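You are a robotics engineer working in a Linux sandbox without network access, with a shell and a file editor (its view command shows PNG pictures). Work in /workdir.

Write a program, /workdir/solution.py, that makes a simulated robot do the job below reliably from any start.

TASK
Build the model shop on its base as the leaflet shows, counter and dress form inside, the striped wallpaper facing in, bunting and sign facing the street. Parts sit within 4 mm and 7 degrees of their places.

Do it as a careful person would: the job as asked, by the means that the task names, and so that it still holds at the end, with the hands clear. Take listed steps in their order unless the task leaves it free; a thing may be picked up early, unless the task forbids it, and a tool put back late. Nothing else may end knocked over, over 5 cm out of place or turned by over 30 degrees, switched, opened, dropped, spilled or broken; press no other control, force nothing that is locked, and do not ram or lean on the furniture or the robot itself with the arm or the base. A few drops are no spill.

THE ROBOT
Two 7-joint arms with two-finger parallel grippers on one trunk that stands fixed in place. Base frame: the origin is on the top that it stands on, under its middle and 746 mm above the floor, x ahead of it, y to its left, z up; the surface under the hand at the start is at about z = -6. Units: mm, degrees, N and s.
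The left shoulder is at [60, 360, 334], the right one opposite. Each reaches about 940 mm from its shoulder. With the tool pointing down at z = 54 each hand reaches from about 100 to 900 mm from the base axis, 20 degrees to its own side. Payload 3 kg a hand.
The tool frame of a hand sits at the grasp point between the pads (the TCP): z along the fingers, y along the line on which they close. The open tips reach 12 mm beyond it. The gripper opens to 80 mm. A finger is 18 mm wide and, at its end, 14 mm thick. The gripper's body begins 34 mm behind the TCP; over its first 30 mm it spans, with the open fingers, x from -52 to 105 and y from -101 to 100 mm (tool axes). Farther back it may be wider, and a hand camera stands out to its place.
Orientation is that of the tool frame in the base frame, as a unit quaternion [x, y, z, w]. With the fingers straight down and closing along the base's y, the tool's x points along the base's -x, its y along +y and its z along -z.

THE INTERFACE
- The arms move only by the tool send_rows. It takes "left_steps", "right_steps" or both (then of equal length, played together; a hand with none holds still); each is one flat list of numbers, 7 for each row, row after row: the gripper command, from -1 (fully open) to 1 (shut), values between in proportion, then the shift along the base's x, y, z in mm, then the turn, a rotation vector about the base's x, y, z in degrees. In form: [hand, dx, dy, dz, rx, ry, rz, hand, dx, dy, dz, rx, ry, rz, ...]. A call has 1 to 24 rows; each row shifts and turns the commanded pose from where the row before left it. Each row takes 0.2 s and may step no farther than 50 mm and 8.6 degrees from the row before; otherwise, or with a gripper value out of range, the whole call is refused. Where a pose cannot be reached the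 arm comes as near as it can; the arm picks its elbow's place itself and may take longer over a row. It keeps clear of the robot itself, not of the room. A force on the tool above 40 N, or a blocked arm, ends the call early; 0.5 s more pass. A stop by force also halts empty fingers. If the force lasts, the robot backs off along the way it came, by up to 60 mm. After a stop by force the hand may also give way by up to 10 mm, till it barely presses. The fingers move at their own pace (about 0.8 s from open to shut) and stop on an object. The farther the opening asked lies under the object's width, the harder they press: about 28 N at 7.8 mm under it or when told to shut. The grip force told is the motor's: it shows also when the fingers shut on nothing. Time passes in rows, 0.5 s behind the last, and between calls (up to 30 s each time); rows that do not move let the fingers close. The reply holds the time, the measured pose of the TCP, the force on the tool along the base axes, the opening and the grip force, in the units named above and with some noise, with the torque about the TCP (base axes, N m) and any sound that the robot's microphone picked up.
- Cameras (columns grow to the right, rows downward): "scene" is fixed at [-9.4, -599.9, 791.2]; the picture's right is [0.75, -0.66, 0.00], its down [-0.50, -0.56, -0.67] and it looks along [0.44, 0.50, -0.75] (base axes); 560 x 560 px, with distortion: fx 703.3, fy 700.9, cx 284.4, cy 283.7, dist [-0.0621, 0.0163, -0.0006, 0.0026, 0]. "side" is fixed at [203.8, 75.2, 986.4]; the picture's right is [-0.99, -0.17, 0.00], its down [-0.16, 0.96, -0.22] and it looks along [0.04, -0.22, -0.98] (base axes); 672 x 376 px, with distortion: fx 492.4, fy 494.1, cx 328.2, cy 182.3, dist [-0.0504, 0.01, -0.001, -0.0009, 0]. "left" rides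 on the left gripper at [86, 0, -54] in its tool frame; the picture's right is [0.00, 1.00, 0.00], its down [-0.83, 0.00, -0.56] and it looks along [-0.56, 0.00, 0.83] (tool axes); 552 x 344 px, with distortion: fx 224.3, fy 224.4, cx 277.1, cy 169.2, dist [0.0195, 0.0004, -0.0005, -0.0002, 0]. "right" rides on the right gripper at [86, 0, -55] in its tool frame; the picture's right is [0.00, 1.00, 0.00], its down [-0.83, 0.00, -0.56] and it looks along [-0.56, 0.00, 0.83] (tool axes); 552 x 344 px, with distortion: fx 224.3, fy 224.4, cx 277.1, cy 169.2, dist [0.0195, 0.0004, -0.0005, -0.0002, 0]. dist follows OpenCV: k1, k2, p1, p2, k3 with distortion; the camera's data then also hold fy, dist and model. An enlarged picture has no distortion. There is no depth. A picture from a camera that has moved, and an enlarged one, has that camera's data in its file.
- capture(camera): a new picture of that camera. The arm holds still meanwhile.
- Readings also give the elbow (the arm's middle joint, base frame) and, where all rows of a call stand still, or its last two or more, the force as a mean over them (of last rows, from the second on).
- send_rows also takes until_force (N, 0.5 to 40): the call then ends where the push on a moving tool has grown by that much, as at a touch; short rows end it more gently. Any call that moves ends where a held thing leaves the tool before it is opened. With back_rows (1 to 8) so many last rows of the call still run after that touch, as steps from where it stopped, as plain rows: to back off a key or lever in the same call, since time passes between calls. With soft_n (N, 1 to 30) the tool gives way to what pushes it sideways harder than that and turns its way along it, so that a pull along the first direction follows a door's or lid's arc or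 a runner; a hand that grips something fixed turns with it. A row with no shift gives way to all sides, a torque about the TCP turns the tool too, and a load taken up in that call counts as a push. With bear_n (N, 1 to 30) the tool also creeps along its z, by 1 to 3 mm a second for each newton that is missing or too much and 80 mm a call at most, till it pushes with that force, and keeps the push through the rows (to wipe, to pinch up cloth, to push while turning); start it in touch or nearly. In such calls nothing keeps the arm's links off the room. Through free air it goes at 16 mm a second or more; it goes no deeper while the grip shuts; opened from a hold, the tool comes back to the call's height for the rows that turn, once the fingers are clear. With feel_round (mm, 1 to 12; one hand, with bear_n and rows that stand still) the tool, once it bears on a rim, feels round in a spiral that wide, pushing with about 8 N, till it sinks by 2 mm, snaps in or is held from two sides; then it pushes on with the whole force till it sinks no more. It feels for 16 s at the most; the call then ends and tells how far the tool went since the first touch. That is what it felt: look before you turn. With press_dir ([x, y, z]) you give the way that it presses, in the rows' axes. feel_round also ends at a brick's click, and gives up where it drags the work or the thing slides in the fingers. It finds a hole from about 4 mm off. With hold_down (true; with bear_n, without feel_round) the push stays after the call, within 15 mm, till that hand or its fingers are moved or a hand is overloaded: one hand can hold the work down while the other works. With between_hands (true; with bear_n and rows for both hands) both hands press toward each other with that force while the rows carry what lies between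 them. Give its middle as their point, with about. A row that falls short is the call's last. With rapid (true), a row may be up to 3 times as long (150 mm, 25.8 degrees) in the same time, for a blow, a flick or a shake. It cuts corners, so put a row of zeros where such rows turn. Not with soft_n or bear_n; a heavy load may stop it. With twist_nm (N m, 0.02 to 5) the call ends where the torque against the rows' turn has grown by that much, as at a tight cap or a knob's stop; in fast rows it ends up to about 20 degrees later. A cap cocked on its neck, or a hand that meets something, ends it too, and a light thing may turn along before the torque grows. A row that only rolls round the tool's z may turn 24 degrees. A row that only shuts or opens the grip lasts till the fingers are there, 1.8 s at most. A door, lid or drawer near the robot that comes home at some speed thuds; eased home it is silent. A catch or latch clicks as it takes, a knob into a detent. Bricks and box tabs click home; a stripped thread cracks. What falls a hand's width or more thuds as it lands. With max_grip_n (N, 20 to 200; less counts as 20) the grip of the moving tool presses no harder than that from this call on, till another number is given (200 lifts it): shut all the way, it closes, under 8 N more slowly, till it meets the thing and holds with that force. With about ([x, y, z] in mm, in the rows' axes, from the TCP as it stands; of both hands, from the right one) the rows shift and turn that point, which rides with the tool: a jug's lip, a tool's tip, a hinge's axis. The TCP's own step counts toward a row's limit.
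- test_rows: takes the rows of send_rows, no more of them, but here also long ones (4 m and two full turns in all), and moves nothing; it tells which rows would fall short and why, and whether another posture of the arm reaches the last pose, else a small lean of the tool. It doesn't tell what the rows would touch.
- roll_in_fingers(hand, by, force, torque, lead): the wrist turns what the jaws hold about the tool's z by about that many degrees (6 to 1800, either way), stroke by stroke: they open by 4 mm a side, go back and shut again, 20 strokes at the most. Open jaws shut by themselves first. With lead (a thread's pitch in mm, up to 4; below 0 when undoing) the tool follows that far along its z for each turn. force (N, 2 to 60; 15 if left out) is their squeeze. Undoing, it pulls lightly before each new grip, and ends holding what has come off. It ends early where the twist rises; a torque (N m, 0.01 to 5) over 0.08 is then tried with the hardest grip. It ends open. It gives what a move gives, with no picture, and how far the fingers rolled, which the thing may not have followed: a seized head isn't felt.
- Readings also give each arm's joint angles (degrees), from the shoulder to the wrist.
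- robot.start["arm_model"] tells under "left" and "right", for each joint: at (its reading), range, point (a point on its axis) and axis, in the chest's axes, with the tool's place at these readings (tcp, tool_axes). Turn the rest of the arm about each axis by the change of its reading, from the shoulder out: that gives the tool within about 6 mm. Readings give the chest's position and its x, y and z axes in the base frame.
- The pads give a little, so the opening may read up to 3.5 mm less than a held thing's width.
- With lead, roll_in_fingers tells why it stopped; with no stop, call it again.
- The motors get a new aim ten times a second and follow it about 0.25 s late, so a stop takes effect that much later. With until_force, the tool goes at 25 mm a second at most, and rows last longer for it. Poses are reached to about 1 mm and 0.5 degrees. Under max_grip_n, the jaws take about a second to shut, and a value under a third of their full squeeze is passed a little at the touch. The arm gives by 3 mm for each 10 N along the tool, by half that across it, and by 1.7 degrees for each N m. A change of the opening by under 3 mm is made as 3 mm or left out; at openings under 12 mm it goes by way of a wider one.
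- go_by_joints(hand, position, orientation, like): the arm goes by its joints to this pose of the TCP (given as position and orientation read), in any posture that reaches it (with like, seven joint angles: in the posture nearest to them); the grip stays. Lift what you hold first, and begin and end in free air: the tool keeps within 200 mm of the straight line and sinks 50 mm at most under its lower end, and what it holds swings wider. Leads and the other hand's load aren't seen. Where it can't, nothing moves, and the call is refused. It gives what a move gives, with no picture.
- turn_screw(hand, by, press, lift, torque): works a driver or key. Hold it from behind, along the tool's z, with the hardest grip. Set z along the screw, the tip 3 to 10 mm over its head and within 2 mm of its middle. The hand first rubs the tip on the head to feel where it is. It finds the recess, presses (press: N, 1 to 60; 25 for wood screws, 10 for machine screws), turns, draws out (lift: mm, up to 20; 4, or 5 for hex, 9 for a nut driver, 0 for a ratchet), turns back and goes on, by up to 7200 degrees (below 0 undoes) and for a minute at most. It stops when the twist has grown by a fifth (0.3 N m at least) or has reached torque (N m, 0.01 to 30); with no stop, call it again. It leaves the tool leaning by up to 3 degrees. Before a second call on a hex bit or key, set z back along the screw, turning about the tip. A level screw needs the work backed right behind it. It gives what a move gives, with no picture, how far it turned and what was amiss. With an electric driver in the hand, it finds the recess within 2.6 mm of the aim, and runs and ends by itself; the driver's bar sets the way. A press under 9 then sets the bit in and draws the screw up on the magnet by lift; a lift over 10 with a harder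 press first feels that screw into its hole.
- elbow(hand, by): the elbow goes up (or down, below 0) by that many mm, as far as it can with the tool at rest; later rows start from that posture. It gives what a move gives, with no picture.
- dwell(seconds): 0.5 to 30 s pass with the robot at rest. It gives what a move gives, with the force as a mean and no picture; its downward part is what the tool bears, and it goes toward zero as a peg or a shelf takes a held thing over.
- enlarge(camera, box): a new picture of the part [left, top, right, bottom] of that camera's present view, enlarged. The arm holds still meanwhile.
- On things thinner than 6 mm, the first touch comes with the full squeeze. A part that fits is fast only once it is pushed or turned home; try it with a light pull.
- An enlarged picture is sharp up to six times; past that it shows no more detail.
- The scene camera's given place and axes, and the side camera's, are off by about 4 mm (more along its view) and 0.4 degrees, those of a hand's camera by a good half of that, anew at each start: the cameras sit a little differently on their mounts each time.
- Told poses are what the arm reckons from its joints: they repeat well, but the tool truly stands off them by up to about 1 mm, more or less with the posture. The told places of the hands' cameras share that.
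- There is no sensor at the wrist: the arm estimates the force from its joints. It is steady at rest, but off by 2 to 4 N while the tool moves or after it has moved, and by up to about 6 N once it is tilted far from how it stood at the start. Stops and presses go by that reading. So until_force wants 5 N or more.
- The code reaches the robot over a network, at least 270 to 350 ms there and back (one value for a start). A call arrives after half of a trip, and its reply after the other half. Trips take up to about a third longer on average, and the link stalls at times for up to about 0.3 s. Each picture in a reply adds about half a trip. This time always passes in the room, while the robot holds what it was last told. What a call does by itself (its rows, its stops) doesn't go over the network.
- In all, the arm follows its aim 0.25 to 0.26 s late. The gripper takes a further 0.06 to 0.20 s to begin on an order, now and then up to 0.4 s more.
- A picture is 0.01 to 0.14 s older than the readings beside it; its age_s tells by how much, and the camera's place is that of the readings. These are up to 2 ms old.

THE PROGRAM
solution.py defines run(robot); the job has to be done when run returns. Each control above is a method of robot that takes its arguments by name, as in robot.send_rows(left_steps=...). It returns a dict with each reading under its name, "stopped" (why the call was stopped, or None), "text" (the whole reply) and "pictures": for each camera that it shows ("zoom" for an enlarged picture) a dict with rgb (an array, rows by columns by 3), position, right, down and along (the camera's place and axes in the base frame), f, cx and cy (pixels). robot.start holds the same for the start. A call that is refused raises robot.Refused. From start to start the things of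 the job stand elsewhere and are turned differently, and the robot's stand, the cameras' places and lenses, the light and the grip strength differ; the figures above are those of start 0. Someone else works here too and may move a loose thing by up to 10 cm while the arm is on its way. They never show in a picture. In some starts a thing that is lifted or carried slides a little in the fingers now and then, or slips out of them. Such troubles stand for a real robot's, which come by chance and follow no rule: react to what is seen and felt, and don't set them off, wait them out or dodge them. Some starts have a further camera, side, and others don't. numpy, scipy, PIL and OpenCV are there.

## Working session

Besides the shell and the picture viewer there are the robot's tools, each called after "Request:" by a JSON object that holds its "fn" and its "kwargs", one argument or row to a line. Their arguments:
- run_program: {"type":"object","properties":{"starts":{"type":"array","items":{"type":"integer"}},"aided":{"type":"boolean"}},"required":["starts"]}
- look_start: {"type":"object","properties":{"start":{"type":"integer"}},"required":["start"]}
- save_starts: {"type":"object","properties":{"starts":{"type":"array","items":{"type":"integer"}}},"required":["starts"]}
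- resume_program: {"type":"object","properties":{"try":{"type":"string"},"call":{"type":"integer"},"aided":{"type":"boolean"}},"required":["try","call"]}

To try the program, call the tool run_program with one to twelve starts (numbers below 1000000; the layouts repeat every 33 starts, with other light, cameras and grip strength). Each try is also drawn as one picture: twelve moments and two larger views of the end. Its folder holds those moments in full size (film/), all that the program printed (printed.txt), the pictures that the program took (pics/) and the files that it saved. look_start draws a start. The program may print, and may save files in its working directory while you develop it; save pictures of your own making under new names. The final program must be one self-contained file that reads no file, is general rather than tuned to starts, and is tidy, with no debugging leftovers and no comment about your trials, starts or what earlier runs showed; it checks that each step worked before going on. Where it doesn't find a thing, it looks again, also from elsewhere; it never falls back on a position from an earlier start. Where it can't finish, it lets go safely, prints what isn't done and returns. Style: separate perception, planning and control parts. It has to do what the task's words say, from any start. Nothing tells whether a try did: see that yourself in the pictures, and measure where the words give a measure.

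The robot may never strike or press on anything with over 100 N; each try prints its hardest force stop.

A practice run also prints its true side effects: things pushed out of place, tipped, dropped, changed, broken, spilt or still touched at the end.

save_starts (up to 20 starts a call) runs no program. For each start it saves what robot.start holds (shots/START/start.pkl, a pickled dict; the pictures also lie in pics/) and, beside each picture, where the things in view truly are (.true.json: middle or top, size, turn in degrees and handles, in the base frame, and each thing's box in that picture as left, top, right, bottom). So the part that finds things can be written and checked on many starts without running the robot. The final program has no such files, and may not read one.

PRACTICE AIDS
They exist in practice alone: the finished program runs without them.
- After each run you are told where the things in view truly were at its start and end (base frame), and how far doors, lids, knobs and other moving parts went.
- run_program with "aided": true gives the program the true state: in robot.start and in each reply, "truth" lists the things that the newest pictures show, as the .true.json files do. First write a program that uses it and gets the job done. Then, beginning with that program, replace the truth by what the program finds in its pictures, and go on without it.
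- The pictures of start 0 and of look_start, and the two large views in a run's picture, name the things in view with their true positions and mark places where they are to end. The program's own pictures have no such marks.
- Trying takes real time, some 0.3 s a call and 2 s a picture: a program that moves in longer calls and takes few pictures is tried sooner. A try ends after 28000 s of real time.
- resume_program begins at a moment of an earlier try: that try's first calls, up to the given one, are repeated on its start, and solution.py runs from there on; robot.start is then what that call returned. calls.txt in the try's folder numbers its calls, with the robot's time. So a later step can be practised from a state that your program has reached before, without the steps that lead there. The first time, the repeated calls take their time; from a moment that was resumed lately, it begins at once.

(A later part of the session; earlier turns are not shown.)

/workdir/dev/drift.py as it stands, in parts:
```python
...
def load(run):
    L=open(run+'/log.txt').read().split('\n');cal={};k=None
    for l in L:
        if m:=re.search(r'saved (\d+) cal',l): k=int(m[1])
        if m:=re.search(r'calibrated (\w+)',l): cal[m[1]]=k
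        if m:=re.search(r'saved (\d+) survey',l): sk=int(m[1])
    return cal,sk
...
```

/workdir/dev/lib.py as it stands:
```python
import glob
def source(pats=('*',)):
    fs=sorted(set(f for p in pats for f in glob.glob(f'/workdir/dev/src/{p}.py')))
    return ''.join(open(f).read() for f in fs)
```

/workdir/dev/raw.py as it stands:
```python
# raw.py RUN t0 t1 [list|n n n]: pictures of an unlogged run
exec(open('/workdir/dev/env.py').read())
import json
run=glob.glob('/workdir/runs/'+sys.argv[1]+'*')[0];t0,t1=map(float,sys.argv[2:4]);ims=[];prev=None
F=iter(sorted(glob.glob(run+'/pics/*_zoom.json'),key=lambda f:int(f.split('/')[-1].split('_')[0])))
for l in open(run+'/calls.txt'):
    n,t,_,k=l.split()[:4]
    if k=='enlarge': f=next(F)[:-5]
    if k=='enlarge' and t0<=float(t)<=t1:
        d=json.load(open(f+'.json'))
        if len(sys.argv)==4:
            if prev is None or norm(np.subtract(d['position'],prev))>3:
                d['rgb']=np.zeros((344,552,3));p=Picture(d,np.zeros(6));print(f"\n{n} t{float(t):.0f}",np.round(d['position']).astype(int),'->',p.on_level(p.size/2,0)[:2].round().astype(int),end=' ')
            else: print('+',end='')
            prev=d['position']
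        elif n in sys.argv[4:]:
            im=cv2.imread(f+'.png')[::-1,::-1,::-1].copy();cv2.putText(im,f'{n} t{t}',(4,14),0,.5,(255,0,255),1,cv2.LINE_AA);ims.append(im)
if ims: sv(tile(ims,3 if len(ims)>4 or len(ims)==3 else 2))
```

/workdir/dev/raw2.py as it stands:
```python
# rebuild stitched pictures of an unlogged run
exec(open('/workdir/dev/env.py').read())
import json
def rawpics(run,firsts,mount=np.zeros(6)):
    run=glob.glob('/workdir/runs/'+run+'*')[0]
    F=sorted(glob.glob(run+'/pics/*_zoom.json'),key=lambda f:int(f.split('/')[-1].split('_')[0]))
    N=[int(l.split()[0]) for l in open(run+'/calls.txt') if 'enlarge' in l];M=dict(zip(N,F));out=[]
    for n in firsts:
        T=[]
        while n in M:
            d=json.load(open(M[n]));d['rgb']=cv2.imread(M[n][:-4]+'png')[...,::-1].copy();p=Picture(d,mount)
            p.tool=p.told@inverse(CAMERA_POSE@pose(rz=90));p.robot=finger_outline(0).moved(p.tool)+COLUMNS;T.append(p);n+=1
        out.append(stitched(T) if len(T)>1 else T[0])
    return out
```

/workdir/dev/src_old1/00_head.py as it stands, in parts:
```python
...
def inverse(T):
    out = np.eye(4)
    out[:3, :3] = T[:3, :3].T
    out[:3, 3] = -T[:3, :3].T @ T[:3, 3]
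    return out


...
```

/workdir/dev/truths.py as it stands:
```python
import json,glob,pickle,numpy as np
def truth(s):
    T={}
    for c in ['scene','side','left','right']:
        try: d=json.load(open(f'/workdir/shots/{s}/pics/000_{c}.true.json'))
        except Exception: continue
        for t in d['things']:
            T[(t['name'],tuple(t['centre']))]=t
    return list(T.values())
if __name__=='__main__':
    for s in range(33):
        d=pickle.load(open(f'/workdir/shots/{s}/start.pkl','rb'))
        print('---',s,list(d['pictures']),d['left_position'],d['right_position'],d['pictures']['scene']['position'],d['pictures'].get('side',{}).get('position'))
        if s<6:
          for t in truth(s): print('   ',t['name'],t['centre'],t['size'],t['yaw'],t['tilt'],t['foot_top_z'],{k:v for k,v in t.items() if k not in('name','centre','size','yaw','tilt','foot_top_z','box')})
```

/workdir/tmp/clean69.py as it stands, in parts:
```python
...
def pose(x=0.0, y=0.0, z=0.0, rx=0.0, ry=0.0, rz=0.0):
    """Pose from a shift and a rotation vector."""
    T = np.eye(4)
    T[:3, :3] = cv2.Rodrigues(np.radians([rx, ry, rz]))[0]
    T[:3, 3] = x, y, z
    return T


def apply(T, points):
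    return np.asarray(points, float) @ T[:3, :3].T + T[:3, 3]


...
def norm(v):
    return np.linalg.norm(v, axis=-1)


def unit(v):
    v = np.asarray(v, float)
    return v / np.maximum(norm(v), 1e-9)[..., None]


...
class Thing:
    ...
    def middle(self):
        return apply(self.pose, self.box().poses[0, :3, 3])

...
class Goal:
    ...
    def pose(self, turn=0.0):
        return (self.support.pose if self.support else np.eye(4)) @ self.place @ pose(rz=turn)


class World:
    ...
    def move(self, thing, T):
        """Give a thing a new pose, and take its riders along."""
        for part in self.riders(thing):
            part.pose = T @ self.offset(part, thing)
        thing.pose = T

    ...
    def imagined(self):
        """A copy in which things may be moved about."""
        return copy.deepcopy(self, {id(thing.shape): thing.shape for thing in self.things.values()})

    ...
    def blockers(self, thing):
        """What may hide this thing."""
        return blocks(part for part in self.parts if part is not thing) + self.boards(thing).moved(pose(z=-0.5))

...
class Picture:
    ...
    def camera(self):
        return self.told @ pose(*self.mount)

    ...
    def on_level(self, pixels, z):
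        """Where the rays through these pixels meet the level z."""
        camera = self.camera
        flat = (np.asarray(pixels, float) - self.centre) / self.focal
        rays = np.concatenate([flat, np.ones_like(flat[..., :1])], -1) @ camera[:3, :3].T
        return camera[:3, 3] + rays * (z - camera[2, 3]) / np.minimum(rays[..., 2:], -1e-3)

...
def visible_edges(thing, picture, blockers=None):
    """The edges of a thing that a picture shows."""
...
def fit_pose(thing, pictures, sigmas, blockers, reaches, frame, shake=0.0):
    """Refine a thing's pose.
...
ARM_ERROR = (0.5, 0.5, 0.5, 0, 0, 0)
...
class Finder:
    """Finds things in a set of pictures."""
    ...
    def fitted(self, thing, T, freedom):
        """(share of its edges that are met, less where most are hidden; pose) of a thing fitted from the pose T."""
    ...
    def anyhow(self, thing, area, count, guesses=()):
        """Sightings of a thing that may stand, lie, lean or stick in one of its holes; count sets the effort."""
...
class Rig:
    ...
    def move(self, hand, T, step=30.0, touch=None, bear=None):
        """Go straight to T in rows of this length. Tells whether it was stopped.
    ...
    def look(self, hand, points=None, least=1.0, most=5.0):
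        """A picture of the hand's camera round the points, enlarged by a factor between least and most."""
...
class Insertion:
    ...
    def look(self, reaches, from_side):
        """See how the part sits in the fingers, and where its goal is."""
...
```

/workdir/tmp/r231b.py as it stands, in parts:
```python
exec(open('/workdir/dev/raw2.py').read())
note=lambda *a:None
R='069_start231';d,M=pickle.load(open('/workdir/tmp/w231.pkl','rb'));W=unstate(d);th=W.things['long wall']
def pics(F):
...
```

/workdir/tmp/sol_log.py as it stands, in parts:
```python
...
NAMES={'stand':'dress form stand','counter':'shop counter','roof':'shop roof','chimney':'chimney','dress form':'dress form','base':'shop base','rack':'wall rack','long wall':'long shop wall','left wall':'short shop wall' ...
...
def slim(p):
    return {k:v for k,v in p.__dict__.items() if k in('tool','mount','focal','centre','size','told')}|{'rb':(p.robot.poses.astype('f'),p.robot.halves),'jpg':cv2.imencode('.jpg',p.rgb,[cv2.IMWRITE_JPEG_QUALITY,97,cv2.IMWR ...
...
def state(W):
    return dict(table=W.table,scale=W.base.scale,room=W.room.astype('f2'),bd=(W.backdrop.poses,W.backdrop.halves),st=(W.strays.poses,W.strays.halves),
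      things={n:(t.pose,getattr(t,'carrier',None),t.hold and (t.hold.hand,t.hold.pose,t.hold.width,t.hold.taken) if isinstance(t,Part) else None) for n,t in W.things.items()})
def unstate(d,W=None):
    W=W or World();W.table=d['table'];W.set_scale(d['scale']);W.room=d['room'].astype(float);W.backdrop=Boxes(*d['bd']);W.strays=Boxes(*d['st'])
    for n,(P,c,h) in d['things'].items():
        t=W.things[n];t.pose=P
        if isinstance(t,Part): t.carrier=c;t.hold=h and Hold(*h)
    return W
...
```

View /workdir/tmp/m.png

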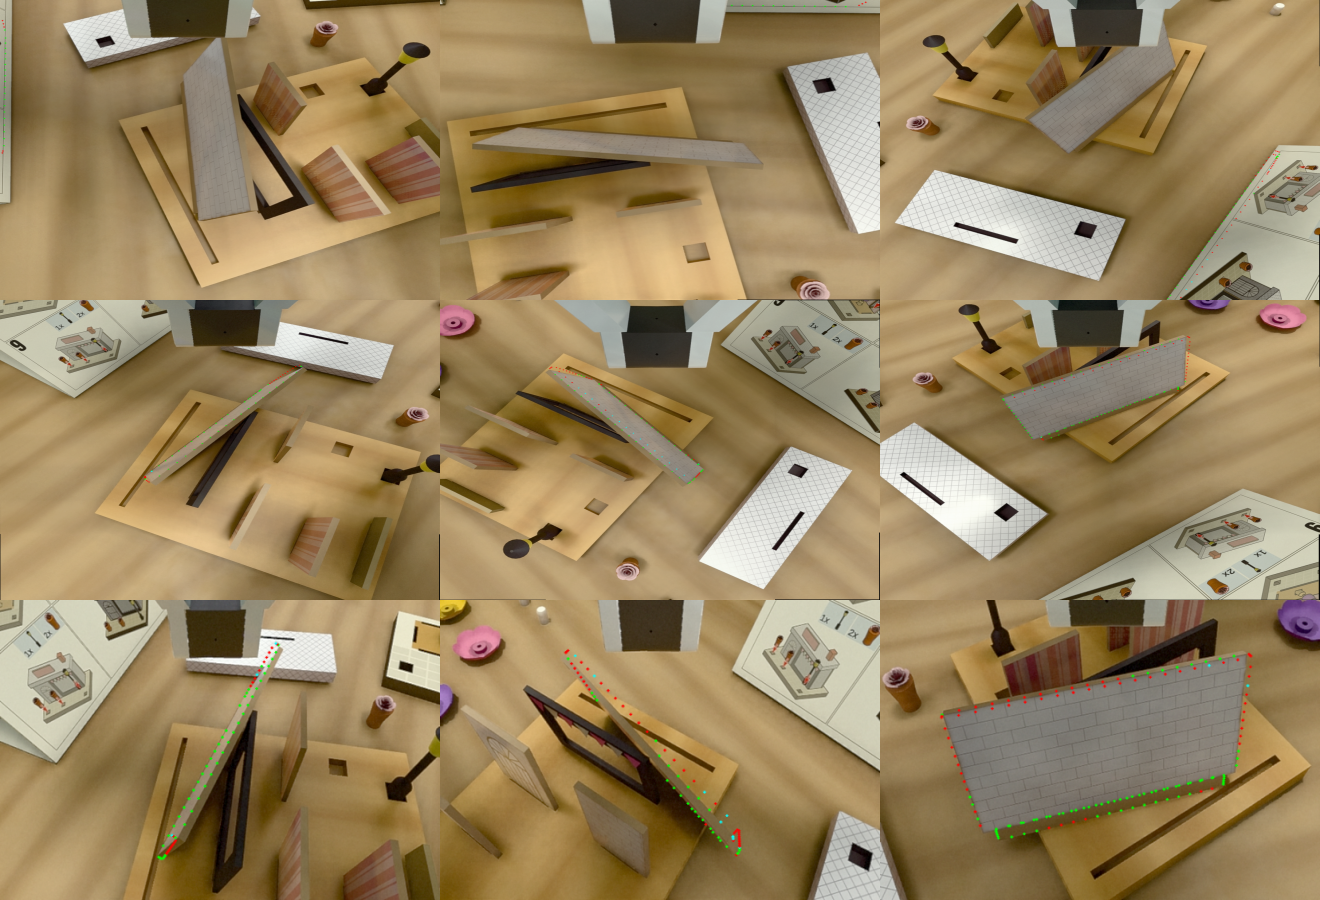

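```bash
cd /workdir && cat > tmp/r231c.py <<'E'
exec(open('/workdir/dev/raw2.py').read())
note=lambda *a:None
R='069_start231';d,M=pickle.load(open('/workdir/tmp/w231.pkl','rb'));W=unstate(d);th=W.things['long wall']
P=rawpics(R,[350,359,372],M['left']);T0=Finder(W,P).anyhow(th,np.array([450,50])+np.array([[-15],[15]]),60000)[0][1]
for F in ([196,203,210],[350,359,372],[381,383],[383,385],[381,385]):
    P=rawpics(R,F,M['left']);S=Finder(W,P).anyhow(th,np.array([452,52])+np.array([[-15],[15]]),60000,[T0]);m,T=S[0];tw=replace(th,pose=T);print(F,f'{m:.2f}',tw.middle,T[:3,2],T[:3,0])
E
python3 tmp/r231c.py;  python3 dev/raw.py 069_start231 1090 3300 | awk '{gsub(/[\[\]]/," ");if ($7>400&&$7<520&&$8>-10&&$8<130)print}'
```

```text
[196, 203, 210] 0.86 [450.35  50.01  48.13] [-0.29  0.03  0.96] [-0.1  -0.99  0.  ]
[350, 359, 372] 0.88 [450.36  50.07  48.95] [-0.29  0.03  0.96] [-0.1  -0.99 -0.  ]
[381, 383] 0.67 [450.19  68.91  56.53] [-0.3  -0.07  0.95] [0.07 0.99 0.1 ]
[383, 385] 0.89 [448.67  49.73  49.31] [-0.34  0.04  0.94] [-0.1  -0.99  0.  ]
[381, 385] 0.84 [450.2   49.21  49.6 ] [-0.29  0.02  0.96] [-0.1  -0.99 -0.01]
676 t1337  526 177 248  ->  442  40  
678 t1341  346 110 249  ->  511  43  
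680 t1347  523 -64 248  ->  437  77  
1615 t3098  614   3 299  ->  503  20  
```

```bash
cd /workdir && cat dev/src/50_plan.py
```

```text
# =============================================================================
# Planning: grasps
# =============================================================================

LEANS = (0, 12, -12, 22, -22, 30, -30, 40, -40, 50, -50, 58, -58)
PICK_SPARE = 14.0
TIGHT_SPARE = 6.0
RELEASE_SPARE = 8.0
EASY = 2.5
PINCH_LEANS = (0, 15, -15, 30, -30, 45, -45, 54, -54, 62, -62)
PINCH_POSES = np.array([[pose(ry=lean) @ pose(z=-PAD_MIDDLE - back) for back in (0, 3.5, 6, 7.8)]
                        for lean in PINCH_LEANS])
MEETING = np.array([370.0, -30.0, 290.0])
STANDOFF = 120.0


@dataclass
class Access:
    """A straight way to a tool pose: the other arm's posture, the own one above, and the shift back up to it."""
    cost: float
    hand: str
    rest: np.ndarray
    above: np.ndarray
    lift: np.ndarray

    @property
    def target(self):
        return shifted(tool_pose(self.hand, self.above), -self.lift)


@dataclass
class Plan:
    """How a part is taken, and perhaps how it gets to a goal. grip is the tool's pose in the part's frame."""
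    cost: float
    grip: np.ndarray
    width: float
    pick: Access
    place: Access = None
    goal: Goal = None
    turn: float = 0.0
    spare: float = PICK_SPARE


@dataclass
class Slide:
    """A thing's way over the table, the loose parts that stand in it, and the part by which it is drawn, if any."""
    thing: Thing
    way: np.ndarray
    blockers: list
    handle: Part = None


def cheapest_first(plans):
    return sorted(plans, key=lambda plan: plan.cost)


def grips(part, lean):
    """(price, tool pose in the part's frame, width) of the ways to take a part from above."""
    tips = 4.3 * np.cos(np.radians(lean)) + 5 * abs(np.sin(np.radians(lean))) + 4.5
    for (x, z, direction, width), side in itertools.product(part.pads, (-90, 90)):
        height = max(z * part.scale, part.entry * part.scale + tips + 2)
        grip = pose(x * part.scale, 0, height) @ tool_frame(direction + side, lean) @ pose(z=-PAD_MIDDLE)
        if tool_gap(part.box(), HAND_BODY, grip) > 4:
            yield (lean / 22) ** 2 + abs(x) / 25 + (width > 30) * 0.5, grip, width * part.scale


def pinches(part):
    """(middle, closing axis, width) of the places, in nominal measures, at which a fallen part may be pinched."""
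    shape, (length, width), (x_axis, y_axis, z_axis) = part.shape, part.shape.half, np.eye(3)
    for z in (TAB + 5, shape.top / 2, shape.top - 5) if shape.flat else (-2, 3, shape.top / 2, shape.top - 5):
        yield z * UP, x_axis, 2 * length
        for x in (0, length / 2, -length / 2, length - 5, 5 - length) if length > 15 else (0,):
            yield np.array([x, 0, z]), y_axis, 2 * width
    yield shape.top / 2 * UP, z_axis, shape.top
    beside_tab = shape.profile[0, 0] + 11 / part.scale
    for x in (-beside_tab, beside_tab) if shape.flat else ():
        yield np.array([x, 0, (shape.top + TAB) / 2]), z_axis, shape.top - TAB


def fallen_grips(part, floor, spare):
    """(price, tool pose in the part's frame, width) of the ways to take a part as it lies."""
    up, found = part.pose[2, :3], []
    for (middle, axis, width), side, aside in itertools.product(pinches(part), (1, -1), (0, 6, -6)):
        if width * part.scale < 77 and abs(axis @ up) < 0.8:
            frame, middle, width = np.eye(4), middle * part.scale, width * part.scale
            down = unit(axis * (axis @ up) - up)
            frame[:3] = np.c_[np.cross(side * axis, down), side * axis, down, middle]
            options = frame @ pose(aside) @ PINCH_POSES
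            clear = ((tool_gap(floor, hand_boxes(width, spare), part.pose @ options) > 1.2)
                     & (tool_gap(part.box(), HAND_BODY, options) > 4))
            price = norm(middle - part.box().poses[0, :3, 3]) / 25 + abs(aside) / 2
            found += [(price + (lean / 30) ** 2 + free.argmax() / 2, poses[free.argmax()], width)
                      for lean, poses, free in zip(PINCH_LEANS, options, clear)
                      if free.any() and apply(inverse(poses[free.argmax()]), middle)[2] < 12]
    return sorted(found, key=first)


def takeovers(part, held, width):
    """The grips from above that a second hand can come to while the first has this grip."""
    giver = hand_boxes(width, RELEASE_SPARE)
    giver = giver.moved(held) + giver.moved(held @ pose(z=-30)) + giver.moved(held @ pose(z=-60))
    for price, grip, width in (option for lean in LEANS[:7] for option in grips(part, lean)):
        taker, way = hand_boxes(width, PICK_SPARE), np.array([grip @ pose(z=-back) for back in (0, 25, 50)])
        gap = min(tool_gap(giver, taker, way).min(), tool_gap(giver, HAND_BODY, way).min() / 3)
        if gap > 3:
            yield price + 6 / gap, grip, width


def presses(part, lean):
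    """(price, tool pose in the part's frame, width) of the ways to set the shut finger tips on a part as it lies."""
    shape, fingers, block = part.shape, hand_boxes(0)[:FINGER_BLOCKS], part.box().moved(part.pose)
    lengths = shape.half[0] * np.array((0, -0.7, 0.7) if shape.half[0] > 20 else [0])
    heights = shape.top * np.array((0.5, 0.2, 0.85))
    heights = heights[np.interp(heights, shape.profile[:, 2], shape.profile[:, 0]) > 0.65 * shape.half[0]]
    edges = [(0, 0), (6, 0), (-6, 0), (0, 11), (0, -11)]
    for x, z, heading, edge in itertools.product(lengths, heights, range(0, 360, 30), edges):
        spot = part.at(x, 0, z)[:3, 3]
        tips = tool_frame(part.heading + heading, lean) @ pose(*edge, -9)
        options = np.array([shifted(tips, spot + rise * UP) for rise in range(0, 45, 3)])
        clear = tool_gap(block, fingers, options) > 1
        if clear.any():
            price = (lean / 15) ** 2 + norm(spot - part.middle) / 15 + 2 * any(edge)
            yield price, inverse(part.pose) @ options[clear.argmax()], 0


def view_pose(target, heading, lean, distance):
    """The tool's pose at which its camera looks at the target."""
    frame = tool_frame(heading, lean)
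    camera = frame @ CAMERA_POSE
    return shifted(frame, target - camera[:3, 3] - distance * camera[:3, 2])


def blindness(tool, foot, clutter):
    """0 where a hand's camera sees a part's foot well; more where it looks along the part, or is hidden."""
    eye = apply(tool, CAMERA_IN_TOOL)
    end_on = angle_between(eye - foot[:3, 3], foot[:3, 2]) < 24
    return 1.5 * end_on + 4 * clutter.hide(eye, apply(foot, [16 * UP]), 4)[0]


class Planner:
    """Plans views, grasps, slides and handovers in the world as it is known.

    mishaps lists (hand, tool pose) of the approaches that went wrong, so that others are tried.
    """

    def __init__(self, world):
        self.world, self.mishaps = world, []

    def view(self, hand, points, wishes, hiders, other_joints, near):
        """The posture that shows the points nearly as one of the wishes (heading, lean, distance) asks, or None."""
        space = Space(hand, self.world.clutter() + self.world.floor(), other_joints, hand_boxes(80))
        best = (np.inf, None)
        changes = itertools.product(np.arange(-45, 46, 22.5), (0, -17, 17, -34), (0, 50, 110, 200))
        changes = sorted((abs(c[0]) / 40 + abs(c[1]) / 15 + c[2] / 70, c) for c in changes)
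        for (price, change), wish in itertools.product(changes, wishes):
            T = view_pose(points.mean(0), *np.add(wish, change))
            hidden = hiders.hide(apply(T, CAMERA_IN_TOOL), points).mean()
            price += 6 * hidden
            own_side = hand == "left" or T[1, 3] < 200
            if price + 1 < best[0] and hidden < 0.75 and own_side and tool_gap(space.obstacles, space.bare, T) > 30:
                found = space.best_posture([T], near)
                if found and found[0] + price < best[0]:
                    best = found[0] + price, found[1]
        return best[1]

    def lift(self, foot):
        """The shift that takes a part from this pose to above everything near it, and away from the arms' feet."""
        height = max(50.0, self.world.table + 115 * self.world.base.scale + 20 - foot[2, 3])
        away = min((foot[:3, 3] - KEEP_OFF[:, :3]) * (1, 1, 0), key=norm)
        slants = norm(away) < 190 and foot[2, 3] < self.world.table + 3
        return height * (UP + 0.4 * slants * unit(away))

    def access(self, hand, poses, tool, lift, clutter, floor, most=np.inf, pressing=True):
        """The best way down to the first of the tool poses, on through them and up again, or None."""
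        poses = np.reshape(poses, (-1, 4, 4))
        path = np.array([*(shifted(poses[0], up) for up in np.linspace(lift, 0, 7)), *poses[1:]])
        fingers, body = tool[:FINGER_BLOCKS], tool[FINGER_BLOCKS:]
        headroom = self.world.headroom(body.moved(poses[0]).corners())
        if headroom < 1 or keep_off_gap(tool, poses).min() < 0 or tool_gap(floor + clutter, tool, poses).min() < 1.2:
            return None
        clearance = min(tool_gap(clutter, body, path).min(), 3 * tool_gap(clutter, fingers, path).min())
        price, best = (max(11 - clearance, 0) / 5) ** 2 + max(18 - headroom, 0) / 3, None
        price += 3 * sum(side == hand and norm((T - poses[0])[:3, 3]) < 15 and norm(turn_between(T, poses[0])) < 35
                         for side, T in self.mishaps)
        path = [path[0], path[4], *poses] + [shifted(poses[-1], lift)] * (len(poses) > 1)
        for k, rest in enumerate(RESTS[OTHER[hand]]):
            if clearance < 2.5 or price + 0.5 * k + 0.8 > (best.cost if best else most):
                break
            found = Space(hand, clutter + floor, rest, tool).best_posture(path, pressing=max(pressing, 0.04))
            if found and (best is None or found[0] + price + 0.5 * k < best.cost):
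                best = Access(found[0] + price + 0.5 * k, hand, rest, found[1], lift)
        return best

    def surroundings(self, part):
        """The clutter and the floor that a hand has to mind round this part."""
        return self.world.clutter([part] + [self.world.things[part.support]] * part.shape.round), self.world.floor()

    def grasp(self, hand, part, foot, grip, tool, around, most=np.inf):
        """The best access to a part whose foot is at this pose, or None."""
        price = 0 if part.shape.flat else blindness(foot @ grip, foot, around[0])
        found = self.access(hand, foot @ grip, tool, self.lift(foot), *around, most - price, foot is not part.pose)
        return found and replace(found, cost=found.cost + price)

    def plans(self, part, goal):
        """Ways to carry the part to the goal; the best first."""
        around, known, plans = self.surroundings(part), {}, []

        def access(hand, foot, grip, width, spare):
            key = (hand, spare, round(width), *((foot @ grip)[:3].round(2) + 0.0).ravel())
            if key not in known:
                known[key] = self.grasp(hand, part, foot, grip, hand_boxes(width, spare), around)
            return known[key]

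        def endings(price, hand, grip, width, pick=None):
            places = {turn: access(hand, goal.pose(turn), grip, width, RELEASE_SPARE) for turn in goal.turns}
            return cheapest_first(Plan(price + place.cost + travel((pick or place).above, place.above) / 400,
                                       grip, width, pick, place, goal, turn) for turn, place in places.items() if place)

        if hold := part.hold:
            from_above = hold.pose[2, 2] < -0.5 and abs(hold.pose[1, 2]) < 0.2
            return endings(0, hold.hand, inverse(hold.pose), hold.width) if from_above else []
        for lean in LEANS if part.tilt < 3 else ():
            for (price, grip, width), hand in itertools.product(grips(part, lean), OTHER):
                if len(plans) < 3 or cheapest_first(plans)[0].cost > price + 1.5:
                    if pick := access(hand, part.pose, grip, width, PICK_SPARE):
                        plans += endings(price + pick.cost, hand, grip, width, pick)[:1]
        return cheapest_first(plans)

    def reach_cost(self, part, foot, enough, most):
        """How awkward it is to hold the part at this pose; exact only between enough and most.

        A panel cannot be stood down on its way, so it needs a grip that also takes it out of the rack.
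        """
        around, spare = self.surroundings(part), PICK_SPARE if foot is part.pose else RELEASE_SPARE
        racked = part.shape.flat and part.carrier
        for lean in LEANS:
            if most > max(enough, (lean / 22) ** 2):
                for (price, grip, width), hand in itertools.product(grips(part, lean), OTHER):
                    tool = hand_boxes(width, spare)
                    found = most > enough and self.grasp(hand, part, foot, grip, tool, around, most - price)
                    if found and racked:
                        found = self.grasp(hand, part, part.pose, grip, hand_boxes(width, PICK_SPARE), around) and found
                    most = min(most, price + found.cost) if found else most
        return most

    def hemmed_in(self):
        """The loose parts that would be hard to take up once the shop has grown."""
        world, hemmed = self.world.imagined(), []
        for part, original in zip(world.parts, self.world.parts):
            if part.loose:
                later = Planner(world).reach_cost(part, part.pose, 8, 20)
                if later > 8 and self.reach_cost(original, original.pose, 0, 20) < later - 2:
                    hemmed.append(original)
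            part.pose = world.seated_pose(part)
        return hemmed

    def awkwardness(self, base_pose, most, aside=()):
        """How awkward the seats would be, all told, with the base at this pose and some parts set aside."""
        world = self.world.imagined()
        world.base.pose = base_pose
        steps, total = [], 0.0
        for part, original in zip(world.parts, self.world.parts):
            steps.append((part, None if original in aside else part.pose))
            part.pose = world.seated_pose(part)
        for part, before in reversed(steps):
            if total < most and not part.placed:
                seat, part.pose = part.pose, before
                cost = Planner(world).reach_cost(part, seat, EASY, EASY + min(12, most - total))
                total += max(cost - EASY, 0) * (1.5 if part.berth else 1)
        return total

    def slides(self, thing, moves):
        """For each move (x, y, turn), the way with the fewest loose parts in it, or None."""
        world = self.world
        loose = [part for part in world.parts if part is not thing and part.loose]
        fixed = world.clutter([thing, *loose, *world.riders(thing)]) + world.boards(thing) + COLUMNS
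        room = min(8.0, tool_gap(fixed, thing.box(), thing.pose) - 0.5)
        share, rim = np.linspace(0, 1, 11), thing.shape.rings[-1] * thing.scale
        for x, y, turn in moves:
            options = []
            for gone, turned in ((share, share), (np.minimum(2 * share, 1), np.maximum(2 * share - 1, 0))):
                way = np.array([slid(thing.pose, x * a, y * a, turn * b) for a, b in zip(gone, turned)])
                bare = world.room_at(way[:, None, :3, 3] + rim @ way[:, :3, :3].swapaxes(1, 2)) > 0
                if tool_gap(fixed, thing.box(), way).min() > room and bare.sum(1).min() >= bare[0].sum():
                    gaps = [tool_gap(part.box().moved(part.pose), thing.box(), way) for part in loose]
                    options.append(Slide(thing, way, [part for part, gap in zip(loose, gaps)
                                                      if gap.min() < min(10, gap[0] - 0.5)]))
            yield min(options, key=lambda slide: len(slide.blockers), default=None)

    def base_slide(self):
        """A slide of the base, by a part seated in it, that brings the seats into easy reach; None if it needs none."""
        world, base = self.world, self.world.base
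        handles = [world.things[name] for name in ("counter", "long wall", "roof") if world.things[name].placed]
        best, most = None, self.awkwardness(base.pose, 40) - 1
        if most < 2.5 or not handles:
            return None
        steps = np.arange(-200, 201, 25)
        moves = np.array(list(itertools.product(steps, steps, range(-120, 121, 15))))
        ends = np.array([slid(base.pose, *move) for move in moves])
        elbow_room = (ends @ np.transpose([(-78, -190, 90, 1), (-18, -190, 90, 1), (60, -110, 60, 1),
                                           (-90, 50, 60, 1), (90, 50, 60, 1)]))[:, :3].swapaxes(1, 2)
        crowding = (np.maximum(180 - COLUMNS.distances(elbow_room).min(-1), 0) ** 2
                    + 2 * np.maximum(90 - world.backdrop.distances(elbow_room).min(-1), 0) ** 2).sum(1) / 6000
        effort = norm(moves) / 150 + np.maximum(norm(ends[:, :2, 3] - WORK_MIDDLE) - 150, 0) / 40
        order = np.argsort(crowding + effort)
        order = order[tool_gap(world.boards(base) + world.backdrop + COLUMNS, base.box(), ends[order]) > 3][:500]
        options = [(k, replace(slide, handle=handles[-1]), effort[k] + 0.8 * len(slide.blockers))
                   for k, slide in zip(order, self.slides(base, moves[order])) if slide]
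        tried = []
        for k, slide, price in sorted(options, key=lambda option: crowding[option[0]] + option[2]):
            if len(tried) < 25 and price + 1.5 < most and all(norm(moves[k] - other) > 38 for other in tried):
                tried.append(moves[k])
                cost = price + self.awkwardness(ends[k], most - price, slide.blockers)
                if cost < most - 0.2 and self.pulls(slide):
                    best, most = slide, cost
        return best

    def freeing_slide(self, part):
        """A slide that takes a loose part to where a hand can get round it, or at least out of its corner; or None."""
        if not self.pulls(Slide(part, part.pose[None], [other for other in self.world.parts if other.loose])):
            return None
        rolls = part.shape.round and part.tilt > 3
        ways = sorted(itertools.product((35, 60, 90, 120), range(0, 360, 30)),
                      key=lambda way: way[0] + rolls * abs(wrap(way[1], 180)))
        moves = [apply(pose(rz=part.heading + heading), (length, 0, 0)) for length, heading in ways]
        slides = sorted(filter(None, self.slides(part, moves)), key=lambda slide: len(slide.blockers))
        for slide in slides:
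            world = self.world.imagined()
            for blocker in slide.blockers:
                world.things[blocker.name].pose = None
            moved, planner = world.things[part.name], Planner(world)
            moved.pose = slide.way[-3]
            plans = planner.rescues(moved) if part.tilt > 3 else planner.plans(moved, world.seat(moved))
            if plans and self.pulls(slide):
                return slide
        tall = self.world.clutter([part]) + COLUMNS
        slides.sort(key=lambda slide: -tall.distances(slide.way[-1, :3, 3] + 60 * UP).min())
        return next((slide for slide in slides[:12] if not slide.blockers and self.pulls(slide)), None)

    def pulls(self, slide):
        """Plans that draw a thing along by a handle, or else with the finger tips on its top; the best first."""
        world, part, plans = self.world, slide.handle or slide.thing, []
        riders = [rider for rider in world.riders(slide.thing) if rider is not part]
        around = world.clutter([part, *slide.blockers, *riders]), world.floor()
        way, holds = slide.way @ inverse(slide.way[0]) @ part.pose, grips if slide.handle else presses
        for lean in LEANS:
            for (price, grip, width), hand in itertools.product(holds(part, lean), OTHER):
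                spare = width and PICK_SPARE
                tool = hand_boxes(width, spare)
                if tool_gap(blocks(riders), tool, part.pose @ grip) > 1.2:
                    found = self.access(hand, way @ grip, tool, self.lift(part.pose), *around)
                    plans += [Plan(price + found.cost, grip, width, found, spare=spare)] if found else []
            if len(plans) > 2:
                break
        return cheapest_first(plans)

    def free_spots(self, part, keep_free=Boxes.spanning()):
        """Places on the table, well apart, where the hands have room round the part; the best first."""
        world, chosen = self.world, []
        spots = np.array([(x, y, world.table) for x in range(130, 540, 15) for y in range(-480, 300, 15)])
        shop = Boxes.spanning((-85, 85, -50, 55, 0, 110)).moved(world.base.pose)
        tall = (world.clutter([part]) + COLUMNS + shop).distances(spots + 55 * UP).min(1)
        low = (world.clutter([part]) + world.boards() + ROBOT_FEET + keep_free).distances(spots + 10 * UP).min(1)
        low = np.minimum(low, world.room_at(spots))
        merit = np.minimum(tall, 130) + np.minimum(low, 120) - norm(spots[:, :2] - WORK_MIDDLE) / 6
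        for k in np.argsort(-merit):
            if low[k] > 25 and len(chosen) < 6 and all(norm(spots[k] - other) > 70 for other in chosen):
                chosen.append(spots[k])
        return chosen

    def set_aside(self, part, keep_free=Boxes.spanning()):
        """Ways to stand the part on a free spot; the best first."""
        ways, taken = [], self.world.clutter([part]) + self.world.boards() + ROBOT_FEET + keep_free
        for count, spot in enumerate(self.free_spots(part, keep_free)):
            if count < 2 or not ways:
                foot = pose(*spot, rz=yaw_of(part.pose))
                stood = {turn: replace(part, pose=foot @ pose(rz=turn)) for turn in range(0, 360, 30)}
                turns = [turn for turn, twin in stood.items()
                         if min(tool_gap(taken, part.box(), twin.pose), self.world.room_round(twin)) > 12]
                ways += self.plans(part, Goal(None, foot, tuple(turns)))[:3]
        return cheapest_first(ways)

    def lay_downs(self, part):
        """Ways to lay a held part on a free spot, tilted as it was taken up; the best first."""
        world, hold, grip, ways = self.world, part.hold, inverse(part.hold.pose), []
        clutter, floor, tool = world.clutter([part]), world.floor(), hand_boxes(hold.width, RELEASE_SPARE)
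        for (rank, spot), turn in itertools.product(enumerate(self.free_spots(part)), range(0, 360, 30)):
            laid = replace(part, pose=pose(rz=turn) @ hold.taken)
            lowest = np.r_[laid.vertices(), tool.moved(laid.pose @ grip).corners(1.5)][:, 2].min()
            laid.pose = shifted(laid.pose, spot - (*laid.middle[:2], lowest))
            room = min(tool_gap(clutter + world.boards() + ROBOT_FEET, part.box(), laid.pose), world.room_round(laid))
            if room > 5 and (rank < 2 or not ways):
                found = self.access(hold.hand, laid.pose @ grip, tool, self.lift(pose(*spot)), clutter, floor)
                ways += [replace(found, cost=found.cost + rank + 40 / room)] if found else []
        return cheapest_first(ways)

    def rescues(self, part):
        """Ways to take up a fallen part, best so that the other hand can take it over; the best first."""
        clutter, floor, plans = self.world.clutter([part]), self.world.floor(), []
        if part.shape.flat:
            clutter += part.box(rings=2).moved(part.pose)
        options = [(price + extra, grip, width, spare) for extra, spare in ((0, PICK_SPARE), (2, TIGHT_SPARE))
                   for price, grip, width in fallen_grips(part, floor, spare)]
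        for price, grip, width, spare in sorted(options, key=first):
            if plans and price > cheapest_first(plans)[0].cost - 1.5:
                break
            tool, lift = part.pose @ grip, self.lift(pose(*part.middle[:2], part.corners()[:, 2].min()))
            lift = norm(lift) * unit(lift - tool[:3, 1] * (tool[:3, 1] @ lift))
            ways = [self.access(hand, tool, hand_boxes(width, spare), lift, clutter, floor, pressing=part.lies_flat)
                    for hand in OTHER]
            if any(ways):
                price += min(map(first, takeovers(part, grip, width)), default=8)
                plans += [Plan(price + way.cost, grip, width, way, spare=spare) for way in ways if way]
        return cheapest_first(plans)

    def handovers(self, part):
        """Ways for the other hand to take over a held part, with a grip by which it can be set down."""
        world, hold = self.world, part.hold
        giver, taker, held = hold.hand, OTHER[hold.hand], inverse(hold.pose)
        obstacles = world.clutter([part]) + world.floor()
        giving = Space(giver, obstacles, RESTS[taker][0], hand_boxes(hold.width))
        inward = {"left": unit((0.2, -1, -0.7)), "right": unit((0.2, 1, -0.7))}
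        poses = np.tile(pose(*MEETING), (1500, 1, 1))
        poses[:, :3, :3] = Rotation.random(len(poses), 0).as_matrix()
        poses = poses @ inverse(part.box().poses[0])
        plans = []
        for price, grip, width in sorted(takeovers(part, held, hold.width), key=first)[:12]:
            taking = Space(taker, obstacles, RESTS[giver][0], hand_boxes(width, PICK_SPARE))
            ease = sum(T[:, :3, 2] @ inward[hand] + 0.3 * T[:, 2, 0]
                       for hand, T in ((giver, poses @ held), (taker, poses @ grip)))
            options = []
            for T in [part.pose, *poses[np.argsort(-ease)[:60:4]]]:
                give = giving.best_posture([T @ held, T @ held @ pose(z=-STANDOFF)])
                take = give and taking.best_posture([T @ grip @ pose(z=-STANDOFF), T @ grip])
                if take and Space(taker, obstacles, give[1], taking.bare).gap(take[1]) > 0:
                    options.append(Access(give[0] + take[0] + 2 * (T is not part.pose), taker, give[1], take[1],
                                          -STANDOFF * (T @ grip)[:3, 2]))
            if options:
                access = cheapest_first(options)[0]
                plans.append(Plan(price + access.cost + self.onward_cost(part, Hold(taker, inverse(grip), width)),
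                                  grip, width, access))
        return cheapest_first(plans)

    def onward_cost(self, part, hold):
        """How awkward it would be to seat a part that is held like this."""
        world = self.world.imagined()
        twin = world.things[part.name]
        twin.hold = hold
        for detour, goal in zip((0, 4), world.sockets(twin)):
            if plans := Planner(world).plans(twin, goal):
                return detour + min(plans[0].cost, 5)
        return 10 if part.berth else 5
```

```bash
cd /workdir && python3 dev/raw.py 069_start231 1080 3300 | awk '{gsub(/[\[\]]/," "); n=length($9); if(n>10) printf "O "; else if(n>3) printf "W(%s %s,%s) ",$2,$7,$8; else printf "%s:%s,%s ",$1,$7,$8}' | fold -w 200; python3 dev/raw.py 069_start231 340 3300 515 525 546 676 678 680
```

```text
:, 552:427,-181 557:626,-104 W(t1100 675,55) W(t1108 516,-171) W(t1119 784,-109) 590:618,-56 592:645,-59 595:619,-60 600:613,-168 602:643,-169 604:613,-171 609:617,-34 611:645,-37 614:617,-36 619:614,
-146 621:644,-146 623:614,-149 628:748,-54 635:648,-56 W(t1273 672,108) W(t1282 513,-119) W(t1292 781,-57) 669:639,-26 671:646,-12 674:617,-13 676:442,40 678:511,43 680:437,77 682:638,-42 684:649,-37 
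687:623,-38 689:639,-65 691:646,-53 694:618,-54 O O O O 767:576,292 769:627,282 771:615,303 773:594,348 776:617,338 778:616,362 781:571,339 783:613,337 785:608,368 787:583,234 790:610,312 792:588,367 
W(t1569 430,-45) O W(t1590 782,-56) 830:598,-200 832:614,-156 835:558,-177 840:601,-100 842:619,-47 845:580,-70 847:599,-116 849:617,-74 852:581,-93 854:599,-140 856:616,-98 858:581,-116 O O O O 934:6
17,265 936:606,291 939:576,271 941:600,240 943:601,300 945:553,274 947:613,249 949:603,295 952:551,281 955:623,317 957:609,340 960:572,317 963:582,328 965:627,345 973:622,341 975:623,350 977:624,366 W
(t1932 670,483) W(t1941 513,257) W(t1947 580,150) 1009:630,316 1012:658,316 1014:648,332 1017:576,333 1019:627,341 1022:613,353 1025:641,290 1028:664,286 1031:653,304 1034:648,349 1037:663,346 1039:65
8,366 O O O O 1115:515,-63 1117:576,4 1120:558,78 1123:569,-50 1125:581,13 1127:573,68 1129:589,-37 1131:593,-27 1133:584,-14 1136:572,-10 1138:594,-24 1141:570,-30 W(t2232 443,334) O W(t2250 705,401)
 1172:610,334 1175:629,364 1179:601,342 1182:633,377 1185:601,359 1189:639,305 1191:625,335 1194:597,322 1196:665,346 1199:656,354 O O O O 1274:611,306 1276:597,328 1279:596,317 1282:612,306 1284:602,
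317 1287:605,313 1292:603,335 1296:607,333 1299:608,336 1302:613,339 1305:618,346 1311:648,307 1318:635,302 W(t2570 686,463) W(t2579 528,237) W(t2585 594,131) 1348:577,329 1350:634,339 1352:622,347 13
54:584,307 1356:642,304 1358:622,328 1361:579,271 1363:638,268 1365:612,289 1368:631,341 1372:662,338 1374:651,363 O O O O 1448:579,285 1450:629,273 1452:609,298 1454:595,291 1457:641,296 1460:578,335
 1462:589,326 1464:637,306 1466:608,350 1469:564,289 1472:635,272 1474:598,303 W(t2854 489,247) W(t2859 508,198) W(t2870 718,380) 1500:668,373 1503:654,383 1508:633,405 1511:597,390 1516:631,379 1519:
590,363 1524:633,293 1526:629,329 1529:597,310 O O O O 1605:589,-19 1607:573,11 1609:552,-10 1611:558,-46 1613:555,81 1615:503,20 1617:587,-7 1619:595,-7 1622:583,-2 1627:114,-319 1630:115,-364 1632:1
37,-345 1636:606,-7 1639:557,-28 1643:608,-12 1645:611,5 1647:609,20 
```

View /workdir/tmp/m.png

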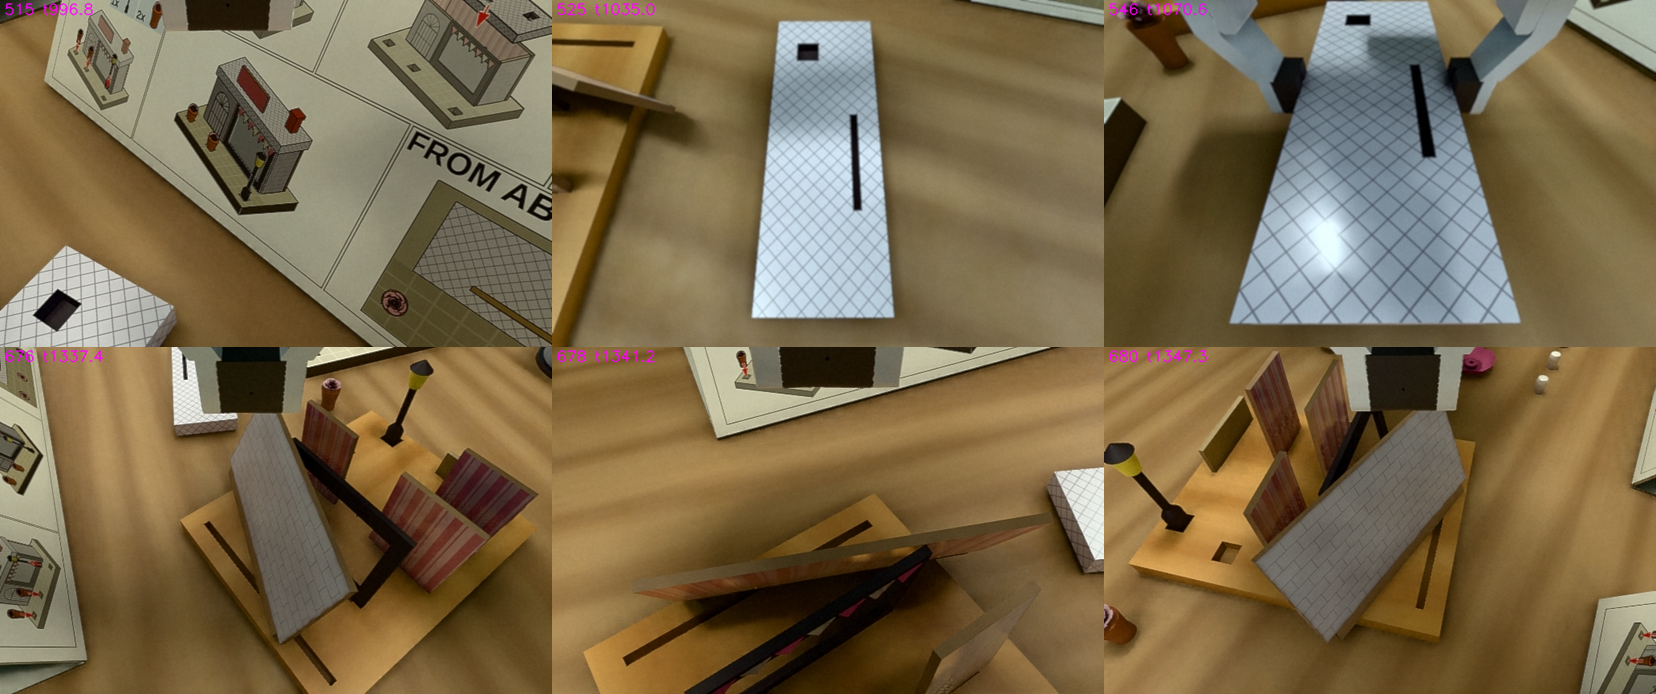

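```bash
cd /workdir && cat > dev/pan.py <<'E'
# collects close looks at panels (saved ones and those of the unlogged run) as cases
exec(open('/workdir/dev/raw2.py').read())
os.makedirs('/workdir/tmp/c231',exist_ok=True)
R='069_start231';d,M=pickle.load(open('/workdir/tmp/w231.pkl','rb'))
run='/workdir/runs/'+R;L=[l.split() for l in open(run+'/calls.txt')];E={int(l[0]):float(l[1]) for l in L if l[3]=='enlarge'}
firsts=[n for n in E if n-1 not in E and n>=196];size=lambda n:next(k for k in range(1,40) if n+k not in E)
groups=[]
for n in firsts:
    if groups and E[n]-E[groups[-1][-1]+size(groups[-1][-1])-1]<8.2 and (size(n)>2)==(size(groups[-1][-1])>2) and len(groups[-1])<3: groups[-1].append(n)
    else: groups.append([n])
truth=[dict(name='long shop wall',centre=np.array([451,52,49.]),tilt=18)];k=0
for g in groups:
    if len(g)<3 or size(g[0])>13: continue
    W=unstate(d)
    if E[g[0]]>1080: W.things['roof'].pose=pose(430,-166,W.table,rz=74)
    P=rawpics(R,g,M['left'])
    A=np.zeros((3,3));b=np.zeros(3)
    for p in P:
        o=p.camera[:3,3];u=unit(p.on_level(p.size/2,0)-o);N=np.eye(3)-np.outer(u,u);A+=N;b+=N@o
    c=np.linalg.solve(A,b);wide=size(g[0])>2
    if c[1]<-115 or wide and g[0]>400: continue
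    if not wide and norm(c[:2]-(451,52))<40: c[:2]=451,52
    area=W.things['long wall'].middle[:2]+np.array([[-140],[140]]) if wide else c[:2]+np.array([[-15],[15]])
    pickle.dump(dict(kind='wide' if wide else 'close',world=state(W),pics=[slim(p) for p in P],name='long wall',area=area,truth=truth),open(f'/workdir/tmp/c231/look{g[0]:04d}.pkl','wb'));print(g[0],c.round().astype(int),end=' ')
E
python3 dev/pan.py; cat > dev/pan2.py <<'E'
exec(open('/workdir/dev/env.py').read())
out=[]
for f in sorted(glob.glob('/workdir/runs/*/look*.pkl')+glob.glob('/workdir/tmp/c231/look*.pkl')):
    try: d=pickle.load(open(f,'rb'));W=unstate(d['world'])
    except Exception as e: continue
    if d.get('kind') not in('close','wide') or not d.get('truth') or len(d['pics'])<2 or not W.things[d['name']].shape.flat: continue
    T=[t for t in d['truth'] if t['name']==NAMES[d['name']]];a=d['area']
    others=[p.middle for p in W.parts if p.name!=d['name'] and NAMES[p.name]==NAMES[d['name']] and p.pose is not None]
    T=[t for t in T if all(norm(t['centre']-o)>8 for o in others)]
    if len(T)!=1: continue
    t=T[0];out.append((f,d['kind'],d['name'],np.array(t['centre']),t['tilt'],bool(((t['centre'][:2]>a[0]-10)&(t['centre'][:2]<a[1]+10)).all())))
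pickle.dump(out,open('/workdir/dev/pcases.pkl','wb'))
import collections;print(len(out),collections.Counter((o[1],o[5],'up' if o[4]<5 else 'flat' if abs(o[4]-90)<3 else 'lean') for o in out))
E
python3 dev/pan2.py; df -h /workdir | tail -1
```

```text
196 [ 448   23 -101] 219 [586 -44  68] 225 [592 -66  46] 231 [596 -28  34] 239 [573 -62 119] 321 [587 270  53] 328 [586 304  56] 335 [600 307  34] 342 [596 -26  25] 350 [ 463   33 -148] 381 [451  52  54] 387 [602   7  49] 395 [621 -43  28] 484 [571 -39  26] 590 [616 -58  43] 609 [614 -36  45] 669 [623  -9  27] 676 [451  52  55] 682 [629 -35  19] 689 [625 -51  25] 767 [594 281  37] 773 [601 338  25] 781 [585 329  43] 787 [566 305  85] 840 [587 -70  56] 847 [588 -93  47] 934 [588 276  44] 941 [576 276  66] 947 [577 272  65] 955 [584 321  57] 973 [614 327  20] 1009 [635 310  29] 1017 [591 326  58] 1025 [642 286  25] 1034 [648 344  24] 1115 [531   5  92] 1123 [551  10  74] 1129 [581 -26  22] 1136 [577 -21  21] 1189 [603 318  52] 1274 [593 316  28] 1282 [602 312  15] 1292 [607 335   0] 1348 [597 321  44] 1354 [601 301  43] 1361 [593 265  58] 1368 [635 337  33] 1448 [591 274  52] 1454 [583 305  58] 1462 [595 312  45] 1469 [586 279  58] 1524 [601 308  53] 1605 [568  -5  35] 1611 [532  23  94] 1617 [586  -6   9] 1643 [595 -33  27] 530 Counter({('close', False, 'lean'): 93, ('close', False, 'up'): 93, ('wide', True, 'up'): 73, ('close', True, 'up'): 66, ('close', True, 'flat'): 52, ('wide', True, 'flat'): 51, ('wide', True, 'lean'): 43, ('close', True, 'lean'): 39, ('close', False, 'flat'): 15, ('wide', False, 'up'): 3, ('wide', False, 'flat'): 2})
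/dev/vda        252G   14G   68G  17% /
```

```bash
cd /workdir && cat > dev/pan3.py <<'E'
exec(open('/workdir/dev/env.py').read())
cv2.setNumThreads(1);k=int(sys.argv[1]);note=lambda *a:None
C=[c for c in pickle.load(open('/workdir/dev/pcases.pkl','rb')) if c[1]=='close']
C=[c for i,c in enumerate(C) if (c[4]>=5 and (c[5] or i%3!=0)) or i%3==0];out=[]
for f,_,name,c,tilt,ins in C[k::2]:
    W,P,th,d=look(f);F=Finder(W,P)
    try: S=F.anyhow(th,d['area'],60000)
    except Exception as e: print(f,e);continue
    seen=[];rec=[]
    for m,T in S:
        mark=np.r_[replace(th,pose=T).middle,30*T[:3,2]]
        if len(seen)<6 and all(norm(mark-x)>2 for x in seen):
            seen.append(mark);w=W.imagined();tw=w.things[name];w.move(tw,T);B=w.blockers(tw);views=[]
            for p in P:
                t2=copy.copy(tw);fit_pose(t2,[p],ARM_ERROR,B,(1.5,),pose(*tw.middle));e=visible_edges(t2,p,B)
                fit=fit_pose(t2,[p],ARM_ERROR,B,(0.7,),pose(*tw.middle))
                views.append((e.points,e.along,e.faces,fit.met[0] if fit.met else np.zeros(0),len(visible_edges(tw,p)),apply(inverse(T),p.camera[:3,3])))
            rec.append(dict(m=m,T=T,err=norm(tw.middle-c),views=views,share=F.fitted(th,T,np.zeros(6))[0]))
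    out.append((f,name,tilt,ins,rec))
pickle.dump(out,open(f'/workdir/tmp/pan3_{k}.pkl','wb'))
E
export OMP_NUM_THREADS=1 OPENBLAS_NUM_THREADS=1; (python3 dev/pan3.py 0 & python3 dev/pan3.py 1; wait)
```

```text
Still running in the background as job /tmp/bash_jobs.1000/72415800300a (pid 5452).
```

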